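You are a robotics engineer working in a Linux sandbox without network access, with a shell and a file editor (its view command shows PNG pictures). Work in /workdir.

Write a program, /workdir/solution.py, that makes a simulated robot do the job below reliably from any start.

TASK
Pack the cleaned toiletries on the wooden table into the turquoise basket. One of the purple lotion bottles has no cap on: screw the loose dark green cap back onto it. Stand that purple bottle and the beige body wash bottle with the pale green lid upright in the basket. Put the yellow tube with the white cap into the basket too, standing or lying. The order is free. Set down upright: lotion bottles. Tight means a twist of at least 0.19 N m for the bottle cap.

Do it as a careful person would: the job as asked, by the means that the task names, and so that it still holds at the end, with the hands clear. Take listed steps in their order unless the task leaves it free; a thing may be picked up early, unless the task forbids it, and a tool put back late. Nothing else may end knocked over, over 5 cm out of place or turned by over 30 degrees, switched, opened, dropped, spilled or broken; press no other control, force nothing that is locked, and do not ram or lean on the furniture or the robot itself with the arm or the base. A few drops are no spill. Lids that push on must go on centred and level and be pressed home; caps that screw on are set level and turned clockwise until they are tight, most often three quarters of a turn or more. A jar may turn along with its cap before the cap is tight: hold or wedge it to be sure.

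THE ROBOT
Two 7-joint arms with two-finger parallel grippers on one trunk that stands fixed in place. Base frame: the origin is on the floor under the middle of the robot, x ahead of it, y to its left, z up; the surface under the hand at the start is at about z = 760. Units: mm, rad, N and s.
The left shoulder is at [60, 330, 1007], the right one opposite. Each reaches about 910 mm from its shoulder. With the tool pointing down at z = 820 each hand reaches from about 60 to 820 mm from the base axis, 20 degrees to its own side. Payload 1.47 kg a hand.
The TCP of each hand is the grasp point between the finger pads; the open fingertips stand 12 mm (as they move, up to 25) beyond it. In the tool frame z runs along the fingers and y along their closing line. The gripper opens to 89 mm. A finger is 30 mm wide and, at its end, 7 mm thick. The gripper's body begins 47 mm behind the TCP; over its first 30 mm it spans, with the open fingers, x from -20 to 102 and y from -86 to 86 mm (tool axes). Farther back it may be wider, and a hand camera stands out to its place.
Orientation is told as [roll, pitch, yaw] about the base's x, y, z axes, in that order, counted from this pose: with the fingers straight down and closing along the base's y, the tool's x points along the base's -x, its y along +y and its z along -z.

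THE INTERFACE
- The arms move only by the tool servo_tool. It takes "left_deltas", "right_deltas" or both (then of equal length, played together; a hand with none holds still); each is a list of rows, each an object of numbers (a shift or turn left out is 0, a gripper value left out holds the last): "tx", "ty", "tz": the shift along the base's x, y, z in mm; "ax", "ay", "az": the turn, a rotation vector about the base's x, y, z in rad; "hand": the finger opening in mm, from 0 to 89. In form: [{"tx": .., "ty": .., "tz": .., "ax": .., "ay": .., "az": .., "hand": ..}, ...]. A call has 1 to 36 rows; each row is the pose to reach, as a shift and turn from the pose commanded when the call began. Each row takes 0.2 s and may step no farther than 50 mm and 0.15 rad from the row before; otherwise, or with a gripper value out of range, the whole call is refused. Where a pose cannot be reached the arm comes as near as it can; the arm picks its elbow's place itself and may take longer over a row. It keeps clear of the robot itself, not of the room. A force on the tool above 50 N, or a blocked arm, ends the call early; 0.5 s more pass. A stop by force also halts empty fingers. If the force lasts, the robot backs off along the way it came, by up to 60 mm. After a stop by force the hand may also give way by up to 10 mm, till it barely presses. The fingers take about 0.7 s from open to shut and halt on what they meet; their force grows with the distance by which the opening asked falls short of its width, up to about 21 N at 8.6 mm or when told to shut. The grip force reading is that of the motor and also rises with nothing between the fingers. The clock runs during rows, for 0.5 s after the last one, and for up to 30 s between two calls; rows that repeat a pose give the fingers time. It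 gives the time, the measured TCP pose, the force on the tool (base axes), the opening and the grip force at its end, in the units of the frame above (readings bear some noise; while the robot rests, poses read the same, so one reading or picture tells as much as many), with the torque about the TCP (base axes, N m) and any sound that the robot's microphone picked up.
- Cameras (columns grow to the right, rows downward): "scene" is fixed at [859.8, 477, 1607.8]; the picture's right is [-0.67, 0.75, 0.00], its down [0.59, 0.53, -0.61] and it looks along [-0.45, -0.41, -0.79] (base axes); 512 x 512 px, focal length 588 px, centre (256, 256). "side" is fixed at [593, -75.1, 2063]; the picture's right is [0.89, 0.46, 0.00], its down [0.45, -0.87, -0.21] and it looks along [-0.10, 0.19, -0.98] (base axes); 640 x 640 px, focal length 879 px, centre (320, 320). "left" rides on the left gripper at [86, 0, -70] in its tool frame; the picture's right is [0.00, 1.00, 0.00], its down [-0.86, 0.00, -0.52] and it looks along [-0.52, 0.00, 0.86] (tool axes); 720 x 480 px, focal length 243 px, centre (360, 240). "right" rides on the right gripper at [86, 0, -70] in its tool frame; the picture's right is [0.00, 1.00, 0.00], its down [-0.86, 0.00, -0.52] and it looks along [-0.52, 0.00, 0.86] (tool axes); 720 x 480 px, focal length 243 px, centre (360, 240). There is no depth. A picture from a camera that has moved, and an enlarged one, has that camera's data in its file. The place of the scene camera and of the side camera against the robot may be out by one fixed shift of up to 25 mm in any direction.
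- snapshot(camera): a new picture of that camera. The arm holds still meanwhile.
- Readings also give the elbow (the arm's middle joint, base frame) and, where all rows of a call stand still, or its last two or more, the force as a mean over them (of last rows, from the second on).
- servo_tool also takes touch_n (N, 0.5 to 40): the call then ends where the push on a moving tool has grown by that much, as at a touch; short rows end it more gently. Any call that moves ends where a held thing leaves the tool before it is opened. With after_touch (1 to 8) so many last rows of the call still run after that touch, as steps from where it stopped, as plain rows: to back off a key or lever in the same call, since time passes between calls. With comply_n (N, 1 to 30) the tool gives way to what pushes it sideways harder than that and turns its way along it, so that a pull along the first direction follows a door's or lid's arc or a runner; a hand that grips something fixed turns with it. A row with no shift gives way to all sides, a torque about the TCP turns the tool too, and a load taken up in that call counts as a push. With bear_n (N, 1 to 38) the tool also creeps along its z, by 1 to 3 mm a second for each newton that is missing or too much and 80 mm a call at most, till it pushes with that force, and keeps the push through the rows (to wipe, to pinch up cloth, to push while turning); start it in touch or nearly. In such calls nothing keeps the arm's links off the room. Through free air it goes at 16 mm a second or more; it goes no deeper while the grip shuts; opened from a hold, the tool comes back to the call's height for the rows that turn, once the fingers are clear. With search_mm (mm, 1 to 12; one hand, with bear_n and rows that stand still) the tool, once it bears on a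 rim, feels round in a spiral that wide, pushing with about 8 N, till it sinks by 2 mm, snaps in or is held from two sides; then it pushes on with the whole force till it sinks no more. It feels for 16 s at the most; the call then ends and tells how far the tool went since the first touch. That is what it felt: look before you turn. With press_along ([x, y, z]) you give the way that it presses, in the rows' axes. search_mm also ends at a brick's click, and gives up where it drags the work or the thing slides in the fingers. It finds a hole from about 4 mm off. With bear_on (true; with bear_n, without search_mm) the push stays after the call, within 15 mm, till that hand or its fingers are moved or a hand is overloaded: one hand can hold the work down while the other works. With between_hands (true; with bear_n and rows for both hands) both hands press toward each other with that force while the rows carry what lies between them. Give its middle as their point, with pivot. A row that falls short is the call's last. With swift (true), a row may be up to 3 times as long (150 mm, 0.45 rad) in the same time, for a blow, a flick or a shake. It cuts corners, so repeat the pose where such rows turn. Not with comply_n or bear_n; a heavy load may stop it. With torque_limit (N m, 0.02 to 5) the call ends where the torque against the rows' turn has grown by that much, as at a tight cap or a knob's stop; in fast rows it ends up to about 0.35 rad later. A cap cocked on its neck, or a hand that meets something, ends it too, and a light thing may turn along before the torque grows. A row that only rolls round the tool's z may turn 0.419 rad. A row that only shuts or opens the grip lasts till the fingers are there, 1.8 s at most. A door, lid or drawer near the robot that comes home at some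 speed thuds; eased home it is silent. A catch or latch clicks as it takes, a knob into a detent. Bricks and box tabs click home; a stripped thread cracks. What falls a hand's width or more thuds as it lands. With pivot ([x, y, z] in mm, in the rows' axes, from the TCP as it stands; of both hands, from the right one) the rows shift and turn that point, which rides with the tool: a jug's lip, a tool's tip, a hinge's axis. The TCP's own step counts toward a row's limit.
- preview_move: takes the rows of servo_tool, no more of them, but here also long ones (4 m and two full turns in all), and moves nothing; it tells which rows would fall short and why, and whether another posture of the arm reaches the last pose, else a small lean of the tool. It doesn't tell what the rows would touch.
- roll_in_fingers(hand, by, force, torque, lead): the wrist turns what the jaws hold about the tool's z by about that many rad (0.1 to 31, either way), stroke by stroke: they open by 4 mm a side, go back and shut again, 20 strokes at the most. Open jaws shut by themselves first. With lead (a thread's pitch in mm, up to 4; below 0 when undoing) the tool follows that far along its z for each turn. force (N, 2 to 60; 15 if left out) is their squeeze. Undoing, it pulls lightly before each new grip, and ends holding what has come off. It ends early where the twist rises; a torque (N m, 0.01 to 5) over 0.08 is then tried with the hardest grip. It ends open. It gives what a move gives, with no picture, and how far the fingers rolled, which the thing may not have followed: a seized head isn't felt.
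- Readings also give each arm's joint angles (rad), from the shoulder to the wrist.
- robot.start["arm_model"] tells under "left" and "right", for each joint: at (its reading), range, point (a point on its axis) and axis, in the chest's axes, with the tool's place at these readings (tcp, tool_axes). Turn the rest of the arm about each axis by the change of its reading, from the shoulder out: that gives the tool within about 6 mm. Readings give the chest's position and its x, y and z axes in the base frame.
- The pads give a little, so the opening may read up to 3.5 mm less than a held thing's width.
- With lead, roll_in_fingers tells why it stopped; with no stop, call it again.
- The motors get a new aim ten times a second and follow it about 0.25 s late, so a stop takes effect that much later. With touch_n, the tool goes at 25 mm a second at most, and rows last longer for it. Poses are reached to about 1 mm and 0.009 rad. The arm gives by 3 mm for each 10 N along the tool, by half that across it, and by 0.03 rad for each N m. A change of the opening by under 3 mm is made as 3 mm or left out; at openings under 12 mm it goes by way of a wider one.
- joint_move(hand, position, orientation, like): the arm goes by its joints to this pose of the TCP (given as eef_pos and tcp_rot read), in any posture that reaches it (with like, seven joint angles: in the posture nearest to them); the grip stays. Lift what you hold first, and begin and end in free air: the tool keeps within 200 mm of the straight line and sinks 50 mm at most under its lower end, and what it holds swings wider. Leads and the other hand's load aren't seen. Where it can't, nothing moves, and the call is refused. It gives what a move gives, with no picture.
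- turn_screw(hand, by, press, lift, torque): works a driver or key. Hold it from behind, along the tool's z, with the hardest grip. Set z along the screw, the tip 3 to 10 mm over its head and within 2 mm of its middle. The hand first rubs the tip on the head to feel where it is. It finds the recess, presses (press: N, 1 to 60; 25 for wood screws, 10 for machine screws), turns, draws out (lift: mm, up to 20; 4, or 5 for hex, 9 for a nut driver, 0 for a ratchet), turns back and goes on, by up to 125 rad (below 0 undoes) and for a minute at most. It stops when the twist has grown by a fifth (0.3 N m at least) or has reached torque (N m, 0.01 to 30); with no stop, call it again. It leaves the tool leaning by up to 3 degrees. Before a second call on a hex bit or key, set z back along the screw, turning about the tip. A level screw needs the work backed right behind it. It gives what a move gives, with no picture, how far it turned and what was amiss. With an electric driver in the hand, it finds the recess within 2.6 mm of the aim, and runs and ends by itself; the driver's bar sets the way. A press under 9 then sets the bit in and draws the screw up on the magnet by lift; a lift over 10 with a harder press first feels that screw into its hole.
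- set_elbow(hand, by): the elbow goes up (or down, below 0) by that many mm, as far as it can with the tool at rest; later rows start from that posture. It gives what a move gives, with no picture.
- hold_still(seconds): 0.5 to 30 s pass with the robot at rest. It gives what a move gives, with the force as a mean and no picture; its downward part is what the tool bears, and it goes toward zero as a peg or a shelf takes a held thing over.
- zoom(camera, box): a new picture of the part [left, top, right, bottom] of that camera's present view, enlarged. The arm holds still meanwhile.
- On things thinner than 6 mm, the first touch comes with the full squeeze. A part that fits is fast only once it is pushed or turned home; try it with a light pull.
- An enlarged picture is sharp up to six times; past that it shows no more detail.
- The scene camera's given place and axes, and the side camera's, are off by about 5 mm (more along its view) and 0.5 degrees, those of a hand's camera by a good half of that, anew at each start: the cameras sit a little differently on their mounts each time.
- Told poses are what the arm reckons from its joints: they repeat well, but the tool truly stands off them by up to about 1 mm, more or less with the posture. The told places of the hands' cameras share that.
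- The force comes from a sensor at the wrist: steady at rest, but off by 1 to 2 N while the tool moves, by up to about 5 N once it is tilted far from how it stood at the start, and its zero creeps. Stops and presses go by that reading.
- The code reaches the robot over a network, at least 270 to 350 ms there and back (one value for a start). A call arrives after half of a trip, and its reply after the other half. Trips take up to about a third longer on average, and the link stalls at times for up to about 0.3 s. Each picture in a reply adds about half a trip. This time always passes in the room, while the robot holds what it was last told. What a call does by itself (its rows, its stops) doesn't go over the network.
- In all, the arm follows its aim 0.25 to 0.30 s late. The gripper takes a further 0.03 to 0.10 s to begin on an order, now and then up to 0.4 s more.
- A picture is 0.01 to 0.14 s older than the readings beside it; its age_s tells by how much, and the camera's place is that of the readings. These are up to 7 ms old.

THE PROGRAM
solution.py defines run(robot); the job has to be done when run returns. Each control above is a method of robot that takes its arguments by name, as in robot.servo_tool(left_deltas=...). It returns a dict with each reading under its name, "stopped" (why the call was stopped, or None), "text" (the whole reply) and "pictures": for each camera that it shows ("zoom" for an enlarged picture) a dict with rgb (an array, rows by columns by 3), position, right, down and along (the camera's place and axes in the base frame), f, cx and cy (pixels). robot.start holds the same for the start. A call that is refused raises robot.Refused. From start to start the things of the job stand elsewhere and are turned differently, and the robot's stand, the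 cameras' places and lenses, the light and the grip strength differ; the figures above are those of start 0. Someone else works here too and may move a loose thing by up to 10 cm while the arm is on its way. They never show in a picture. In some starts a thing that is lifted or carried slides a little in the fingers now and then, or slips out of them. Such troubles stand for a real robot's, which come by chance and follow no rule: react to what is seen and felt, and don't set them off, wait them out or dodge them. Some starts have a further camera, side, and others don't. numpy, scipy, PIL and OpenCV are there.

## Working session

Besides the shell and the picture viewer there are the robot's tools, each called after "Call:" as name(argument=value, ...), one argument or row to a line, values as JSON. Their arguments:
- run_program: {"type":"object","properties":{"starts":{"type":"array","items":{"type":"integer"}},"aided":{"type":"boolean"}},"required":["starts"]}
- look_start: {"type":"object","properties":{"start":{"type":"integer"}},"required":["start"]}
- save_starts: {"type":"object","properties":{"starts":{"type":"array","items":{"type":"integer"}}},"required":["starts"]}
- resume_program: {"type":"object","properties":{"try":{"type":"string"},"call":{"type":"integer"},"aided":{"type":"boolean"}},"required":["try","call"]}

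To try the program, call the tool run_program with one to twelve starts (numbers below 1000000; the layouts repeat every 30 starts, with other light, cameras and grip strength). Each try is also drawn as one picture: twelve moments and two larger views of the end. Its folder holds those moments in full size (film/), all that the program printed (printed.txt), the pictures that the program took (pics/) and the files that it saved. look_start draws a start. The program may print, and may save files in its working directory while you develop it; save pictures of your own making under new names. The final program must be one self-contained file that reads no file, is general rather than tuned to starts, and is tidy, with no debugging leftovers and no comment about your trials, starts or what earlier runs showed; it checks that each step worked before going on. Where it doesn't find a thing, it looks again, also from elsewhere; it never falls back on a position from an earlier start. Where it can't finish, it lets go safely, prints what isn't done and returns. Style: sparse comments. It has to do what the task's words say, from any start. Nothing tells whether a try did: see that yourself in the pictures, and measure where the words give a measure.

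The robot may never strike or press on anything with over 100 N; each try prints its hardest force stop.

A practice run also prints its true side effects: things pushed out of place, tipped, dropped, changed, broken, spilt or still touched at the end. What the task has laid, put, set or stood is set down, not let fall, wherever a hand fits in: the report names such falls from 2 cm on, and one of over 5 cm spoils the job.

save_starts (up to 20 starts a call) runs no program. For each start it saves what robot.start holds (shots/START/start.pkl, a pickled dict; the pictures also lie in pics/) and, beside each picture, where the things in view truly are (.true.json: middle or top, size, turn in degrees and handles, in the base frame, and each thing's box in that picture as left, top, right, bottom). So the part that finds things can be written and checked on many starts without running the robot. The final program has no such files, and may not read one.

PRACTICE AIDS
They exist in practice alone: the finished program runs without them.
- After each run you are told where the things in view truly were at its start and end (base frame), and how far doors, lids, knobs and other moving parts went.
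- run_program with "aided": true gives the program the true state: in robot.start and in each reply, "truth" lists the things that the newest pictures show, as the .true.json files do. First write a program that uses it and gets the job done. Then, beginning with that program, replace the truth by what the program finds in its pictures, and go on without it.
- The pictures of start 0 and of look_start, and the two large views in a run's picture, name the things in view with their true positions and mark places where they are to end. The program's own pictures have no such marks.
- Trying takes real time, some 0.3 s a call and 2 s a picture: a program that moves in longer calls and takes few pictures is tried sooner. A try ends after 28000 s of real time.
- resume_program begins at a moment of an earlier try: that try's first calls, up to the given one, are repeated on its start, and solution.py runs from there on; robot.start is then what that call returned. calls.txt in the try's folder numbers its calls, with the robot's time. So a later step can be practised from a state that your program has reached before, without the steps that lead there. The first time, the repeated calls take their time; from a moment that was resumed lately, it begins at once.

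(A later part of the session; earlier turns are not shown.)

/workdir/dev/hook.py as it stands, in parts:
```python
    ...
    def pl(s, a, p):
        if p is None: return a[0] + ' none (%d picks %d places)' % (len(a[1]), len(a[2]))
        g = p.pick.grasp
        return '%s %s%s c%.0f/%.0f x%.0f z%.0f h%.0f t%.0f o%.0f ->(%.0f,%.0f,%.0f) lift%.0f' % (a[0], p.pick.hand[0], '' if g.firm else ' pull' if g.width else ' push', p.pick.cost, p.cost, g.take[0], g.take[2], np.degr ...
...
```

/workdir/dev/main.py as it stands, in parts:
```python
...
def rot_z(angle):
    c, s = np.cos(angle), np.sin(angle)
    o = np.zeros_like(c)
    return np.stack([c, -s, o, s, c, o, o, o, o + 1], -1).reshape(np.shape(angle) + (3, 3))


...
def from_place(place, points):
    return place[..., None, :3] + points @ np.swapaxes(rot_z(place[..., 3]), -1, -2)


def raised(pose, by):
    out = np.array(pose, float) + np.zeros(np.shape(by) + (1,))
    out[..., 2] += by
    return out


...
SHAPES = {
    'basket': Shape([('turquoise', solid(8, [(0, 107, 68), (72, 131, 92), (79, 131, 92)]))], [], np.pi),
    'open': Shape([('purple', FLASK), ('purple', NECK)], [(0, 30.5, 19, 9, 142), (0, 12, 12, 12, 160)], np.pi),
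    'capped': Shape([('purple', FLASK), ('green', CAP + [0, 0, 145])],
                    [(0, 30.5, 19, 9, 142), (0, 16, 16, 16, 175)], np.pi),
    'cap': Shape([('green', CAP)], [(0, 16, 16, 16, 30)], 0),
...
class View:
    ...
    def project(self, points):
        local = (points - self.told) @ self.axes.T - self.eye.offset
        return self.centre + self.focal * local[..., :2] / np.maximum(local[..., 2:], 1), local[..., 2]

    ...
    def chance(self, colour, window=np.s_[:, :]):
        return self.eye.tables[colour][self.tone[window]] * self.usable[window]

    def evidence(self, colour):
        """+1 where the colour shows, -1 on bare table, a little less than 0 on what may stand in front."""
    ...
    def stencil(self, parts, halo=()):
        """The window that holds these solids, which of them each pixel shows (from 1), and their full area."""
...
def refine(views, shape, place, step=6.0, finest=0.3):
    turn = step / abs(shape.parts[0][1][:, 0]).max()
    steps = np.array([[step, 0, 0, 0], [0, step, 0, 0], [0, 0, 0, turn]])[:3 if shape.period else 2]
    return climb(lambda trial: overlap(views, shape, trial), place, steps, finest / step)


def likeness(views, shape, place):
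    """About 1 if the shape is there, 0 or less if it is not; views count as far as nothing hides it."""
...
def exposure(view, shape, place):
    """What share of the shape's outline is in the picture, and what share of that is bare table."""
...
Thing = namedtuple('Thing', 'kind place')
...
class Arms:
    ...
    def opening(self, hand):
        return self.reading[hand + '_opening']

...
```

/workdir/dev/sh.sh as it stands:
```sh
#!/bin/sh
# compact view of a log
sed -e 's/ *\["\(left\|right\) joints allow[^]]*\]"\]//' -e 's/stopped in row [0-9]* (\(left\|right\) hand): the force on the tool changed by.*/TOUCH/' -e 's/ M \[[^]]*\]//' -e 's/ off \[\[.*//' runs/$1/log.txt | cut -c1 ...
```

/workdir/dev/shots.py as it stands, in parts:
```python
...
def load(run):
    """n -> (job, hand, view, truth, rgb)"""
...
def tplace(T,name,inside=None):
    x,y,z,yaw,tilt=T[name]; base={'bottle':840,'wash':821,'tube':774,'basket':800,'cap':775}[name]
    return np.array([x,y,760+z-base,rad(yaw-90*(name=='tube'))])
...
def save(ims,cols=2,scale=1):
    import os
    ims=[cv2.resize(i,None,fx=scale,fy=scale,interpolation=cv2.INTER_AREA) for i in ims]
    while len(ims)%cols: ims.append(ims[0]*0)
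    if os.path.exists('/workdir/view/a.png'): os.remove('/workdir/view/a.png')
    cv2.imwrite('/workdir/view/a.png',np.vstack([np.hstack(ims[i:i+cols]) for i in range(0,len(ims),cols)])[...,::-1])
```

Call:
run_program(
  starts=[11,17,19],
  aided=true,
)

```text
start 11: the program ran to its end; ended at 617 s after 232 calls; force stops 0; side effects: none; picture: runs/014_start11/film.png
truly, at the start (base frame, mm): slim lotion bottle middle [710.0, -53.0, 840.0], turned -30.0 degrees; basket top [771.0, 377.0, 764.0], turned 157.0 degrees; body wash bottle middle [462.0, 21.0, 821.0], turned -68.0 degrees; sun lotion tube middle [967.0, 151.0, 774.0], turned 98.0 degrees; plastic basket middle [771.0, 377.0, 800.0], turned 157.0 degrees; body wash bottle lid middle [462.0, 21.0, 889.0], turned to -0.0 degrees (shut 0.0, open 150.0); wipes pack flap middle [627.0, -353.0, 797.0], turned to -0.0 degrees (shut 0.0, open 176.0); wet wipe middle [628.0, -358.0, 783.0], its own corners [[708.0, -292.0, 783.0], [530.0, -322.0, 783.0], [537.0, -359.0, 784.0], [714.0, -329.0, 784.0]], 66% lying open; wipes pack middle [627.0, -354.0, 778.0], turned -170.0 degrees
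truly, at the end (base frame, mm): slim lotion bottle middle [822.0, 374.0, 843.0], turned 21.0 degrees; basket top [771.0, 377.0, 764.0], turned 157.0 degrees; body wash bottle middle [724.0, 372.0, 824.0], turned -43.0 degrees; sun lotion tube middle [982.0, 137.0, 780.0], turned 94.0 degrees; plastic basket middle [771.0, 377.0, 800.0], turned 157.0 degrees; wipes pack flap middle [627.0, -353.0, 797.0], turned to -0.0 degrees (shut 0.0, open 176.0)
truly, parts that move: body wash bottle lid turns from 0 (shut) to 150 (open) degrees: -0 at the start, -0 to -0 on the way, -0 at the end; wipes pack flap turns from 0 (shut) to 176 (open) degrees: -0 at the start, -0 to -0 on the way, -0 at the end; shampoo bottle lid turns from 0 (shut) to 150 (open) degrees: -0 at the start, -0 to -0 on the way, -0 at the end; soap pump slides from 0 (shut) to 13 (open) mm: -0 at the start, -0 to -0 on the way, -0 at the end
Looking again: the fingers did not shut on the tube as they should
Looking again: found no way to pack the tube
Looking again: found no way to pack the tube
Looking again: found no way to pack the tube
All is packed, and the cap is tight.

start 17: the program ran to its end; ended at 457 s after 179 calls; force stops 0; side effects: none; picture: runs/014_start17/film.png
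truly, at the start (base frame, mm): slim lotion bottle middle [694.0, -279.0, 840.0], turned -90.0 degrees; basket top [750.0, 167.0, 764.0], turned 136.0 degrees; body wash bottle middle [442.0, -41.0, 821.0], turned 57.0 degrees; sun lotion tube middle [910.0, 18.0, 774.0], turned 146.0 degrees; plastic basket middle [750.0, 167.0, 800.0], turned 136.0 degrees; body wash bottle lid middle [442.0, -41.0, 889.0], turned to -0.0 degrees (shut 0.0, open 150.0)
truly, at the end (base frame, mm): slim lotion bottle middle [749.0, 112.0, 843.0], turned 26.0 degrees; basket top [712.0, 175.0, 764.0], turned 135.0 degrees; body wash bottle middle [688.0, 199.0, 824.0], turned 130.0 degrees; sun lotion tube middle [937.0, 31.0, 774.0], turned 134.0 degrees; plastic basket middle [712.0, 175.0, 800.0], turned 135.0 degrees; wipes pack flap middle [577.0, -453.0, 797.0], turned to -0.0 degrees (shut 0.0, open 176.0); wet wipe middle [578.0, -458.0, 783.0], its own corners [[658.0, -392.0, 783.0], [480.0, -422.0, 783.0], [487.0, -459.0, 784.0], [664.0, -429.0, 784.0]], 66% lying open; wipes pack middle [577.0, -453.0, 778.0], turned -170.0 degrees
truly, parts that move: body wash bottle lid turns from 0 (shut) to 150 (open) degrees: -0 at the start, -0 to -0 on the way, -0 at the end; wipes pack flap turns from 0 (shut) to 176 (open) degrees: -0 at the start, -0 to -0 on the way, -0 at the end; shampoo bottle lid turns from 0 (shut) to 150 (open) degrees: -0 at the start, -0 to -0 on the way, -0 at the end
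Looking again: the fingers did not shut on the tube as they should
Looking again: found no way to pack the tube
Looking again: found no way to pack the tube
Not done: tube

start 19: the program ran to its end; ended at 2117 s after 868 calls; force stops 0; side effects: none; picture: runs/014_start19/film.png
truly, at the start (base frame, mm): slim lotion bottle middle [683.0, -45.0, 840.0], turned -29.0 degrees; basket top [666.0, 188.0, 764.0], turned -150.0 degrees; body wash bottle middle [412.0, -88.0, 821.0], turned -144.0 degrees; sun lotion tube middle [915.0, 114.0, 774.0], turned 43.0 degrees; plastic basket middle [666.0, 188.0, 800.0], turned -150.0 degrees; body wash bottle lid middle [412.0, -88.0, 889.0], turned to -0.0 degrees (shut 0.0, open 150.0); bottle cap middle [540.0, -150.0, 775.0], turned -90.0 degrees
truly, at the end (base frame, mm): slim lotion bottle middle [663.0, 233.0, 843.0], turned 30.0 degrees; basket top [628.0, 187.0, 764.0], turned -150.0 degrees; body wash bottle middle [412.0, -88.0, 821.0], turned -144.0 degrees; sun lotion tube middle [915.0, 114.0, 774.0], turned 43.0 degrees; plastic basket middle [628.0, 187.0, 800.0], turned -150.0 degrees; body wash bottle lid middle [412.0, -88.0, 889.0], turned to -0.0 degrees (shut 0.0, open 150.0); wipes pack flap middle [577.0, -403.0, 797.0], turned to -0.0 degrees (shut 0.0, open 176.0); bottle cap middle [663.0, 233.0, 923.0], turned -23.0 degrees; wet wipe middle [578.0, -408.0, 783.0], its own corners [[658.0, -342.0, 783.0], [480.0, -372.0, 783.0], [487.0, -409.0, 784.0], [664.0, -379.0, 784.0]], 66% lying open; wipes pack middle [577.0, -404.0, 778.0], turned -170.0 degrees
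truly, parts that move: body wash bottle lid turns from 0 (shut) to 150 (open) degrees: -0 at the start, -0 to -0 on the way, -0 at the end; wipes pack flap turns from 0 (shut) to 176 (open) degrees: -0 at the start, -0 to -0 on the way, -0 at the end; shampoo bottle lid turns from 0 (shut) to 150 (open) degrees: -0 at the start, -0 to -0 on the way, -0 at the end
Looking again: the fingers did not shut on the tube as they should
Looking again: the fingers did not shut on the tube as they should
Looking again: the fingers did not shut on the tube as they should
Looking again: the fingers did not shut on the tube as they should
Looking again: the fingers did not shut on the tube as they should
Looking again: the fingers did not shut on the tube as they should
Looking again: the fingers did not shut on the tube as they should
Looking again: the fingers did not shut on the tube as they should
Looking again: the fingers did not shut on the tube as they should
Looking again: the fingers did not shut on the tube as they should
Looking again: the fingers did not shut on the tube as they should
Looking again: the fingers did not shut on the tube as they should
Looking again: the fingers did not shut on the tube as they should
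Looking again: the wash keeps moving
Looking again: the wash keeps moving
Looking again: the wash keeps moving
Looking again: the wash keeps moving
Looking again: the wash keeps moving
Looking again: the wash keeps moving
Looking again: the wash keeps moving
Looking again: the wash keeps moving
Looking again: the wash keeps moving
Looking again: the wash keeps moving
Looking again: the wash keeps moving
Looking again: the wash keeps moving
Looking again: the wash keeps moving
Looking again: the wash keeps moving
Not done: tube, wash
```

```bash
cd /workdir && dev/sh.sh 014_start11 170 | grep -v " joint " | sed -n 6,34p; echo ...; dev/sh.sh 014_start11 200 | tail -8; echo; dev/sh.sh 014_start17 170 | grep -v " joint " | sed -n 6,40p
```

```text
  > survey basket(773 375 -24) e(1.9 -2.2 -1) open(712 -53 -34) e(2.3 -0.2 -4) wash(464 19 -72) e(2.4 -1.9 -4) tube(969 150 7) e(1.6 -0.8 -1) cap(593 -101 0) e(2.6 -0.9 -
15 46s servo l  (330.4 400.2 1129.7 -35 55) o66.0 F [0.3, 0.1, -0.3]  
  > observe #17  tube(970 150 8) e(2.6 -0.8 0) [0.1s]
18 52s servo l  (915.1 144.1 858.5 -2 63) o66.0 F [-0.1, 0.4, -0.3]  
  > observe #19  tube(968 150 9) e(1.1 -0.8 1) [0.1s]
20 56s servo l {'touch_n': 4} (914.7 144.0 788.0 -1 63) o66.0 F [-0.1, 0.2, -0.5]  
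  > observe #21  tube(968 150 9) e(1.1 -0.8 1) [0.1s]
22 58s servo l  (914.7 143.4 789.0 -1 63) o15.1 F [-0.4, -0.1, 1.0] stopped in row 1 (left hand): the held thing left the tool; the commanded pose is now the measured one
      T tube 982 145 781 124 91
   EVENT tube moved by 15 -6
23 60s servo l  (914.6 143.7 788.6 -1 63) o65.6 F [0.1, 0.0, -0.4]  
      T tube 982 137 780 94 89
!!! TROUBLE the fingers did not shut on the tube as they should
24 64s servo l  (914.8 143.1 1047.3 -1 63) o65.6 F [-0.1, -0.1, -0.1]  
26 68s servo l  (330.4 400.0 1130.1 -35 55) o88.7 F [0.0, 0.0, -0.1]  
  > survey basket(772 377 -23) e(1.0 -0.2 -0) open(713 -53 -33) e(2.6 -0.5 -3) wash(464 20 109) e(2.4 -0.9 -3) tube(993 136 6) e(11.4 -0.5 2) cap(593 -101 0) e(3.2 -0.6 -
!!! TROUBLE found no way to pack the tube
  > survey basket(772 377 157) e(0.7 -0.2 -0) open(713 -53 147) e(2.5 -0.2 -3) wash(464 20 112) e(2.4 -0.6 0) tube(993 137 7) e(11.4 0.1 3) cap(593 -101 0) e(3.2 -0.6 -0)
!!! TROUBLE found no way to pack the tube
  > survey basket(772 377 -23) e(1.0 -0.2 0) open(713 -53 147) e(2.8 -0.2 -3) wash(464 20 109) e(2.4 -0.6 -3) tube(993 137 7) e(11.2 0.2 3) cap(593 -101 0) e(3.2 -0.6 -0)
!!! TROUBLE found no way to pack the tube
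  > survey basket(772 377 -23) e(1.0 0.1 -0) open(712 -54 -33) e(2.3 -0.8 -3) wash(464 20 111) e(2.4 -1.4 -1) tube(993 137 7) e(10.8 0.2 3) cap(593 -101 0) e(2.9 -0.6 -0)
  > transfer wash l c0/0 x0 z107 h180 t0 o65 ->(724,372,142) lift148 [0.2s]
123 353s servo l  (330.3 400.6 1130.2 -35 55) o64.8 F [0.3, 0.4, -0.3]  
  > observe #125  wash(463 21 112) e(1.4 0.1 0) [0.1s]
126 358s servo l  (463.3 22.2 961.3 -68 0) o64.8 F [-0.1, 0.2, 0.1]  
  > observe #127  wash(462 21 117) e(0.4 0.1 5) [0.1s]
128 363s servo l {'touch_n': 4} (462.3 21.4 866.8 -63 0) o64.8 F [0.0, 0.2, -0.1]  
  > observe #129  wash(462 20 112) e(0.4 -0.9 0) [0.1s]
...
221 595s joint l  (719.6 170.9 1076.1 -12 38) o88.4 F [0.0, 0.2, -0.2]  
223 599s joint l  (480.2 129.9 1080.1 80 0) o88.4 F [-0.3, -0.1, -0.2]  
225 604s joint l  (330.0 400.2 1130.3 -35 55) o88.4 F [0.0, 0.0, -0.3]  
227 608s joint r  (720.1 -168.8 1074.2 12 38) o88.7 F [-1.0, -0.5, 0.0]  
229 611s joint r  (479.8 -129.6 1080.5 -80 0) o88.7 F [-0.5, -0.6, 0.2]  
231 616s joint r  (329.9 -400.1 1130.0 35 55) o88.7 F [-0.9, -0.4, 0.1]  
  > survey basket(774 376 156) e(2.9 -1.4 -1) capped(821 375 32) e(-0.5 1.1 11) wash(731 376 -44) e(7.1 3.7 -1) tube(724 411 -63) e(-257.5 274.1 -67)
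END {'t': 616.2, 'n': 232} cpu 115

  > survey basket(751 165 136) e(1.4 -2.2 0) open(695 -280 -89) e(1.4 -1.4 1) wash(444 -42 62) e(1.8 -0.6 5) tube(910 19 54) e(-0.1 0.7 -2) cap(540 -201 0) e(0.3 -1.4 -0)
15 46s servo l  (330.1 400.2 1129.7 -35 55) o0.0 F [0.1, -0.8, 0.2]  
  > observe #17  basket(751 165 136) e(1.4 -2.2 0) [0.1s]
18 53s servo l  (651.2 189.7 893.0 -0 20) o0.0 F [0.2, -0.3, 0.4]  
  > observe #19  basket(751 165 136) e(1.4 -2.2 0) [0.1s]
20 58s servo l {'touch_n': 4} (650.3 189.2 836.0 0 20) o0.0 F [-0.1, -0.2, 0.2]  
  > observe #21  basket(751 165 136) e(1.4 -2.2 0) [0.0s]
22 61s servo l {'touch_n': 6} (599.8 202.0 836.1 0 20) o0.0 F [0.3, -0.5, 0.2]  
      T basket 713 175 800 135 0
   EVENT basket moved by -37 8
23 62s servo l  (605.5 200.9 835.7 0 20) o0.0 F [0.2, -0.2, 0.1]  
24 65s servo l  (605.1 200.8 1053.2 0 20) o0.0 F [0.0, -0.4, -0.1]  
  > observe #25  basket(720 172 136) e(8.3 -2.5 1) [0.1s]
  > slide done basket l push c0/0 x90 z76 h-136 t20 o0 ->(720,172,136) lift0 [0.2s]
27 70s servo r  (330.8 -399.8 1129.8 35 55) o73.9 F [-0.7, -0.1, 0.4]  
  > observe #29  tube(910 18 55) e(0.4 -0.3 -1) [0.1s]
30 78s servo r  (877.6 -25.7 859.2 35 63) o73.9 F [-0.8, 0.3, 0.9]  
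  > observe #31  tube(910 17 55) e(0.4 -1.3 -1) [0.1s]
32 83s servo r {'touch_n': 4} (877.5 -24.7 786.0 35 63) o73.9 F [-0.3, 0.1, 0.4]  
  > observe #33  tube(911 17 54) e(0.9 -1.3 -2) [0.1s]
34 85s servo r  (878.0 -24.8 786.4 35 63) o0.0 F [-0.6, 0.0, 0.2]  
35 87s servo r  (877.9 -24.7 786.7 35 63) o73.3 F [-0.7, 0.1, 0.4]  
!!! TROUBLE the fingers did not shut on the tube as they should
36 90s servo r  (877.5 -24.8 1045.5 35 63) o73.3 F [0.1, -0.1, 0.5]  
37 92s servo l  (330.2 399.6 1130.2 -35 55) o24.0 F [0.0, -0.8, 0.2]  
38 94s servo l  (330.2 399.6 1130.2 -35 55) o89.0 F [0.1, -0.9, 0.3]  
      T tube 937 31 774 134 85
   EVENT tube moved by 27 13
40 98s servo r  (329.7 -399.5 1130.4 35 55) o89.0 F [-0.5, -0.3, -0.1]  
  > survey basket(714 173 -45) e(1.6 -1.8 0) open(695 -280 -88) e(1.1 -1.4 2) wash(443 -43 61) e(1.0 -1.8 4) tube(936 30 45) e(-0.5 -1.0 1) cap(540 -201 0) e(0.5 -0.6 -0)
!!! TROUBLE found no way to pack the tube
  > survey basket(714 174 136) e(2.2 -1.0 1) open(695 -280 91) e(1.4 -1.1 1) wash(444 -42 -118) e(1.8 -1.0 5) tube(937 30 44) e(0.1 -1.0 -0) cap(540 -200 0) e(0.5 -0.3 -0
!!! TROUBLE found no way to pack the tube
  > survey basket(714 174 135) e(1.6 -1.0 0) open(695 -280 91) e(1.4 -1.4 1) wash(444 -42 61) e(1.6 -1.2 4) tube(937 30 43) e(-0.2 -1.0 -1) cap(540 -201 0) e(0.3 -1.2 -0)
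  > transfer wash l c1/1 x0 z107 h180 t0 o65 ->(688,199,135) lift148 [0.3s]
```

```bash
cd /workdir && dev/sh.sh 014_start19 170 | grep -v " joint " | sed -n 6,42p; echo ...;  dev/sh.sh 014_start19 200 | grep -B14 -m1 "keeps moving" | grep -v " joint "
```

```text
  > survey basket(667 187 29) e(0.8 -0.9 -1) open(684 -46 147) e(0.6 -1.0 -4) wash(412 -90 -142) e(0.2 -1.8 2) tube(917 112 -47) e(2.2 -2.5 -0) cap(542 -151 0) e(2.0 -0.8
15 43s servo l  (329.5 400.2 1130.2 -35 55) o0.0 F [0.3, -0.4, 0.0]  
  > observe #17  basket(667 187 29) e(0.8 -0.9 -1) [0.1s]
18 49s servo l  (563.1 188.7 893.2 -0 20) o0.0 F [0.2, 0.0, 0.1]  
  > observe #19  basket(667 187 29) e(0.8 -0.9 -1) [0.1s]
20 53s servo l {'touch_n': 4} (562.7 188.4 835.3 -0 20) o0.0 F [0.0, -0.3, 0.1]  
  > observe #21  basket(667 187 29) e(0.8 -0.9 -1) [0.0s]
22 57s servo l {'touch_n': 6} (511.4 188.6 835.7 -0 20) o0.0 F [0.4, -0.3, 0.9]  
      T basket 628 187 800 -149 0
   EVENT basket moved by -38 -1
23 58s servo l  (516.7 188.7 835.0 0 20) o0.0 F [-0.1, -0.5, 0.5]  
24 60s servo l  (516.5 189.4 1052.8 -0 20) o0.0 F [0.1, -0.1, 0.1]  
  > observe #25  basket(635 187 29) e(6.8 0.5 -1) [0.1s]
  > slide done basket l push c0/0 x-90 z76 h-29 t20 o0 ->(635,187,29) lift0 [0.2s]
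  > transfer tube none (1 picks 922 places) [0.1s]
  > transfer tube l c15/27 x-23 z74 h180 t-60 o66 ->(480,330,-137) lift124 [0.0s]
26 65s servo l  (516.7 189.3 1052.7 -0 20) o66.0 F [0.0, -0.2, 0.1]  
  > observe #28  tube(917 112 -47) e(2.2 -2.5 -0) [0.0s]
29 72s servo l  (902.1 128.6 859.6 133 -60) o66.0 F [0.5, -0.1, 1.0]  
  > observe #30  tube(916 112 -47) e(0.7 -2.0 -0) [0.1s]
31 74s servo l {'touch_n': 4} (899.9 128.1 832.5 133 -60) o66.0 F [0.5, -0.3, 0.3]  
  > observe #32  tube(917 111 -47) e(1.7 -3.0 -0) [0.1s]
33 76s servo l  (899.8 128.2 832.3 133 -60) o0.0 F [0.3, -0.4, 0.3]  
34 78s servo l  (899.8 128.2 832.3 133 -60) o66.0 F [0.3, -0.4, 0.3]  
!!! TROUBLE the fingers did not shut on the tube as they should
35 82s servo l  (882.3 132.9 1088.0 133 -60) o66.0 F [0.3, 0.0, -0.1]  
37 88s servo l  (330.1 399.9 1130.6 -35 55) o88.7 F [0.4, -0.3, 0.1]  
  > survey basket(629 185 30) e(0.7 -1.6 -0) open(684 -46 -32) e(0.6 -1.0 -3) wash(412 -90 -143) e(-0.1 -1.9 1) tube(917 112 -47) e(1.9 -2.4 -0) cap(541 -151 0) e(1.5 -0.
  > transfer tube none (1 picks 922 places) [0.1s]
  > transfer tube l c15/27 x-23 z74 h180 t-60 o66 ->(480,330,-137) lift124 [0.0s]
50 123s servo l  (329.8 400.0 1130.0 -35 55) o66.0 F [0.0, -0.5, 0.2]  
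  > observe #52  tube(917 112 -47) e(1.9 -2.4 -0) [0.0s]
53 131s servo l  (901.8 128.9 857.7 133 -60) o66.0 F [0.4, -0.2, 0.6]  
  > observe #54  tube(916 112 -47) e(1.4 -2.4 0) [0.1s]
55 134s servo l {'touch_n': 4} (900.7 127.5 833.6 133 -60) o66.0 F [0.0, -0.3, 0.5]  
  > observe #56  tube(916 112 -47) e(1.4 -2.4 -0) [0.1s]
57 136s servo l  (900.8 127.9 833.6 134 -60) o0.0 F [0.0, -0.2, 0.3]  
...
  > observe #344 MOVED basket(629 186 30) e(0.7 -1.0 0) open(684 -46 -34) e(0.6 -0.8 -5) wash(403 -93 -148) e(-8.8 -4.6 -4) tube(917 112 -47) e(1.8 -2.1 -0) cap(541 -150 0) e(0.6 -0.2 -0) [0.1s]
345 854s servo r  (406.2 -90.8 1048.2 28 15) o64.9 F [0.4, 0.2, -0.7]  
  > transfer wash r c0/1 x2 z111 h180 t15 o65 ->(610,147,-165) lift148 [0.4s]
346 857s servo r  (401.8 -93.4 1047.3 32 15) o64.9 F [0.2, -0.1, -0.2]  
  > observe #347 MOVED basket(629 186 30) e(0.7 -1.0 0) open(684 -46 -34) e(0.6 -0.8 -5) wash(411 -89 -155) e(-0.8 -0.6 -11) tube(917 112 -47) e(1.8 -2.1 -0) cap(541 -150 0) e(0.6 -0.2 -0) [0.1s]
  > transfer wash r c0/1 x2 z111 h180 t15 o65 ->(610,147,-165) lift148 [0.4s]
348 861s servo r  (409.3 -89.5 1047.8 25 15) o64.9 F [0.1, -0.4, -0.2]  
  > observe #349  wash(410 -89 -154) e(-2.3 -1.1 -10) [0.1s]
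350 863s servo r  (407.5 -90.4 964.5 26 15) o64.9 F [0.1, -0.3, 0.0]  
  > observe #351  wash(408 -90 -148) e(-4.3 -2.1 -4) [0.1s]
352 868s servo r {'touch_n': 4} (406.1 -91.0 870.7 32 15) o64.9 F [0.2, 0.0, 0.0]  
  > observe #353 MOVED basket(629 186 30) e(0.7 -1.0 0) open(684 -46 -34) e(0.6 -0.8 -5) wash(412 -92 -123) e(-0.3 -4.1 21) tube(917 112 -47) e(1.8 -2.1 -0) cap(541 -150 0) e(0.6 -0.2 -0) [0.1s]
354 871s servo r  (405.6 -91.0 1048.1 32 15) o64.9 F [0.3, 0.2, -0.5]  
  > transfer wash r c0/1 x2 z111 h180 t15 o65 ->(610,147,-165) lift148 [0.4s]
!!! TROUBLE the wash keeps moving
```

```bash
cd /workdir/dev && cat >> shots.py <<'E'
PAL=dict(wood=(150,100,60),white=(255,255,255),yellow=(230,230,0),purple=(160,0,200),turquoise=(0,220,220),green=(0,200,0),beige=(255,160,160),other=(0,0,0))
def classes(v):
    im=sum(v.chance(k)[...,None]*np.array(c) for k,c in PAL.items()); im[v.usable==0]=(70,70,90); return im.astype(np.uint8)
def crop(v,im,things,at,r=70,k=2):
    c=np.clip(v.project(at[None,:3])[0][0].astype(int),[r,r],[720-r,480-r]); im=cv2.resize(im[c[1]-r:c[1]+r,c[0]-r:c[0]+r],None,fx=k,fy=k,interpolation=cv2.INTER_CUBIC)
    for t,col in zip(things,[(255,255,0),(255,0,0),(0,255,255)]):
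        for _,pts in SHAPES[t.kind].parts:
            px,z=v.project(from_place(t.place,pts))
            if z.min()>15: cv2.polylines(im,[cv2.convexHull(((px-c+r+.5)*k*16-8).astype(np.int32))],True,col,1,16,4)
    return im
E
cat > t2.py <<'E'
from shots import *
S=load('014_start19'); ns=[n for n in S if 338<n<355]; print(ns); A=[];B=[]
for n in ns:
    j,h,v,T,rgb=S[n]; pl=tplace(T,'wash'); fit=refine([v],SHAPES['wash'],pl,4); th=[Thing('wash',pl),Thing('wash',fit)]
    print(n,h,'like %.2f %.2f'%(likeness([v],SHAPES['wash'],pl),likeness([v],SHAPES['wash'],fit)),np.round(exposure(v,SHAPES['wash'],pl),2),np.round(fit-pl,1))
    A.append(crop(v,rgb,th,raised(pl[:3],100),120,1)); B.append(crop(v,classes(v),[],raised(pl[:3],100),120,1))
save(A+B,len(A))
E
python t2.py
```

```text
[340, 342, 344, 347, 349, 351, 353]
340 right like 0.55 0.63 [1.04 0.01] [-2.5 -1.   0.  -0.1]
342 right like 0.43 0.62 [1.04 0.02] [-2.5 -2.   0.  -0.1]
344 right like 0.45 0.59 [1.03 0.02] [-4.5 -2.5  0.  -0.1]
347 right like 0.44 0.61 [1.04 0.01] [-1.  -1.   0.  -0.2]
349 right like 0.45 0.63 [1.05 0.02] [-3.5 -2.   0.  -0.1]
351 right like 0.47 0.59 [1.03 0.02] [-4.5 -2.5  0.  -0.1]
353 right like 0.51 0.53 [0.97 0.01] [ 1.  0.  0. -0.]
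```

View /workdir/view/a.png

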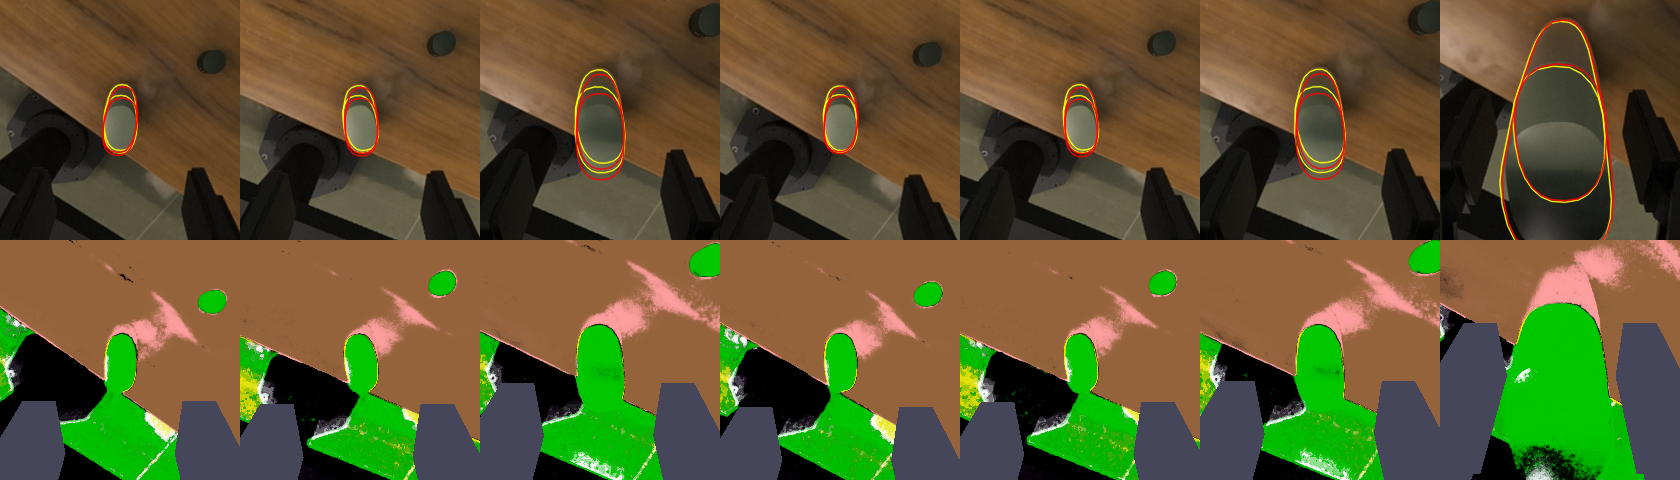

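```bash
cd /workdir && cat > dev/errs.py <<'E'
import re,glob,sys,numpy as np,collections
D=collections.defaultdict(list)
for f in [g for a in sys.argv[1:] for g in glob.glob('/workdir/runs/%s_start*/log.txt'%a)]:
    seen=set()
    for l in open(f):
        m=re.match(r'  > (survey|observe|inspect)',l)
        if not m: continue
        for k,ex,ey,et in re.findall(r'(\w+)\([-\d ]+\) e\(([-\d.]+) ([-\d.]+) ([-\d]+)\)',l):
            if m.group(1)=='survey':
                if k in seen: continue
                seen.add(k)
            D[k,m.group(1)].append((np.hypot(float(ex),float(ey)),abs(float(et))))
for k in sorted(D):
    a=np.array(D[k]); print(k,len(a),'pos p50/90/99',np.percentile(a[:,0],[50,90,99]).round(1),'yaw',np.percentile(a[:,1],[50,90,99]).round(0))
E
python dev/errs.py 011 012
```

```text
('basket', 'inspect') 7 pos p50/90/99 [1.6 2.6 3. ] yaw [0. 1. 1.]
('basket', 'observe') 55 pos p50/90/99 [1.8 2.9 3. ] yaw [0. 1. 1.]
('basket', 'survey') 11 pos p50/90/99 [1.8 2.8 3. ] yaw [0. 1. 1.]
('cap', 'observe') 41 pos p50/90/99 [2.1 5.  6.7] yaw [0. 0. 0.]
('cap', 'survey') 11 pos p50/90/99 [1.3 2.1 3.1] yaw [0. 0. 0.]
('capped', 'inspect') 7 pos p50/90/99 [1.6 2.  2.1] yaw [ 3.  9. 12.]
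('capped', 'observe') 44 pos p50/90/99 [1.4 2.9 3.4] yaw [1. 3. 5.]
('capped', 'survey') 4 pos p50/90/99 [1.3 1.8 1.9] yaw [ 8. 14. 16.]
('open', 'observe') 85 pos p50/90/99 [1.8 3.  3. ] yaw [1. 2. 2.]
('open', 'survey') 11 pos p50/90/99 [1.4 2.3 2.3] yaw [2. 4. 4.]
('tube', 'inspect') 7 pos p50/90/99 [2.5 4.2 4.6] yaw [1. 1. 2.]
('tube', 'observe') 77 pos p50/90/99 [1.5 3.2 5.5] yaw [1. 2. 2.]
('tube', 'survey') 11 pos p50/90/99 [1.2 2.3 3. ] yaw [1. 2. 2.]
('wash', 'inspect') 7 pos p50/90/99 [3.4 3.8 4. ] yaw [ 5. 13. 17.]
('wash', 'observe') 52 pos p50/90/99 [1.3 3.6 8.7] yaw [ 2. 21. 36.]
('wash', 'survey') 11 pos p50/90/99 [1.5 2.  2.4] yaw [3. 5. 5.]
```

```bash
cd /workdir/dev && cat > t3.py <<'E'
from shots import *
import collections,glob,os,sys
P=[1.0]
def ov(views,shape,place):
    parts=[from_place(place,p) for _,p in shape.parts]; total=0
    for view in views:
        st=view.stencil(parts)
        if st:
            w,labels,_=st
            total+=view.w*sum(view.evidence(c)[w].sum(where=labels==k+1) for k,(c,_) in enumerate(shape.parts))
    return total
main.overlap=ov
R=collections.defaultdict(list)
for run in sys.argv[1:]:
    S=load(run); ns=sorted(S); sv=[S[n][2] for n in ns[:6]]; T0=S[ns[5]][3]
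    for name,kind in(('tube','tube'),('wash','wash'),('bottle','open'),('cap','cap')):
        if name not in T0: continue
        tp=tplace(T0,name); tp[2]=760; near=[]
        for n in ns[6:]:
            j,h,v,T,_=S[n]
            if np.abs(np.array(T[name][:3])-T0[name][:3]).max()>1.5 or name in dict(j.held.values()): break
            if np.linalg.norm(v.told-tp[:3])<450 and exposure(v,SHAPES[kind],tp)[0]>.4 and j.arms.opening(h)<86: near.append(v)
        near=near[-3:]
        if not near: continue
        def err(p): d=(p-tp); return (*np.abs(d[:2]@rot_z(tp[3])[:2,:2]),abs(np.degrees(d[3])))
        st=tp+[2,2,0,.03*(kind!='cap')]
        for v in sv+near: v.w=1
        R[kind,'0survey'].append(err(refine(sv,SHAPES[kind],st,4))); R[kind,'1last'].append(err(refine(near[-1:],SHAPES[kind],st,4)))
        for e in(0,1,2):
            for v in sv+near: v.w=np.linalg.norm(v.told-tp[:3])**e
            R[kind,'all%d'%e].append(err(refine(sv+near,SHAPES[kind],st,4)))
            if e==2: R[kind,'surv2'].append(err(refine(sv,SHAPES[kind],st,4)))
pickle.dump(dict(R),open('/tmp/t3_%s.pkl'%sys.argv[1],'wb'))
E
(python t3.py 012_start11 012_start13 012_start14 012_start15 012_start16 012_start18 & python t3.py 012_start20 012_start21 012_start22 012_start23 014_start17 014_start19 011_start8; wait); python - <<'E'
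import pickle,glob,numpy as np,collections
R=collections.defaultdict(list)
for f in glob.glob('/tmp/t3_*.pkl'):
    for k,v in pickle.load(open(f,'rb')).items(): R[k]+=v
for k in sorted(R): a=np.array(R[k]); print(k,len(a),'rms',np.sqrt((a**2).mean(0)).round(1),'max',a.max(0).round(1))
E
```

```text
('cap', '0survey') 13 rms [0.6 1.2 0. ] max [1. 3. 0.]
('cap', '1last') 13 rms [2.2 4.3 0. ] max [3.5 6.5 0. ]
('cap', 'all0') 13 rms [1.  2.3 0. ] max [2. 3. 0.]
('cap', 'all1') 13 rms [0.8 1.8 0. ] max [2. 3. 0.]
('cap', 'all2') 13 rms [0.6 1.4 0. ] max [1.5 3.  0. ]
('cap', 'surv2') 13 rms [0.7 1.5 0. ] max [1.5 3.5 0. ]
('open', '0survey') 13 rms [1.1 1.  2.1] max [2.4 2.  3.9]
('open', '1last') 13 rms [2.  0.9 1.1] max [4. 2. 2.]
('open', 'all0') 13 rms [1.4 0.8 0.8] max [2.5 1.5 2. ]
('open', 'all1') 13 rms [1.2 0.8 1.4] max [2.4 1.5 3.9]
('open', 'all2') 13 rms [1.  1.1 2.3] max [2.4 1.6 5.5]
('open', 'surv2') 13 rms [1.1 1.3 2.3] max [2.4 2.5 3.9]
('tube', '0survey') 13 rms [1.6 1.  0.9] max [2.9 1.8 2. ]
('tube', '1last') 13 rms [1.6 1.2 0.7] max [5.  1.8 1.3]
('tube', 'all0') 13 rms [1.2 1.1 0.9] max [2.6 2.1 1.5]
('tube', 'all1') 13 rms [1. 1. 1.] max [1.8 2.2 1.5]
('tube', 'all2') 13 rms [1.5 0.8 0.9] max [2.5 1.6 1.5]
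('tube', 'surv2') 13 rms [1.6 0.9 1.3] max [3.2 2.1 2. ]
('wash', '0survey') 13 rms [1.2 1.2 3.3] max [2.1 1.9 5.6]
('wash', '1last') 13 rms [1.5 1.4 6.1] max [ 2.8  2.2 11.8]
('wash', 'all0') 13 rms [1.2 0.8 3.2] max [2.8 1.6 7.1]
('wash', 'all1') 13 rms [1.1 0.7 2.3] max [2.3 1.1 4.8]
('wash', 'all2') 13 rms [1.1 0.8 2.2] max [2.1 1.5 4.8]
('wash', 'surv2') 13 rms [1.2 1.5 3.9] max [2.5 2.8 7.9]
```

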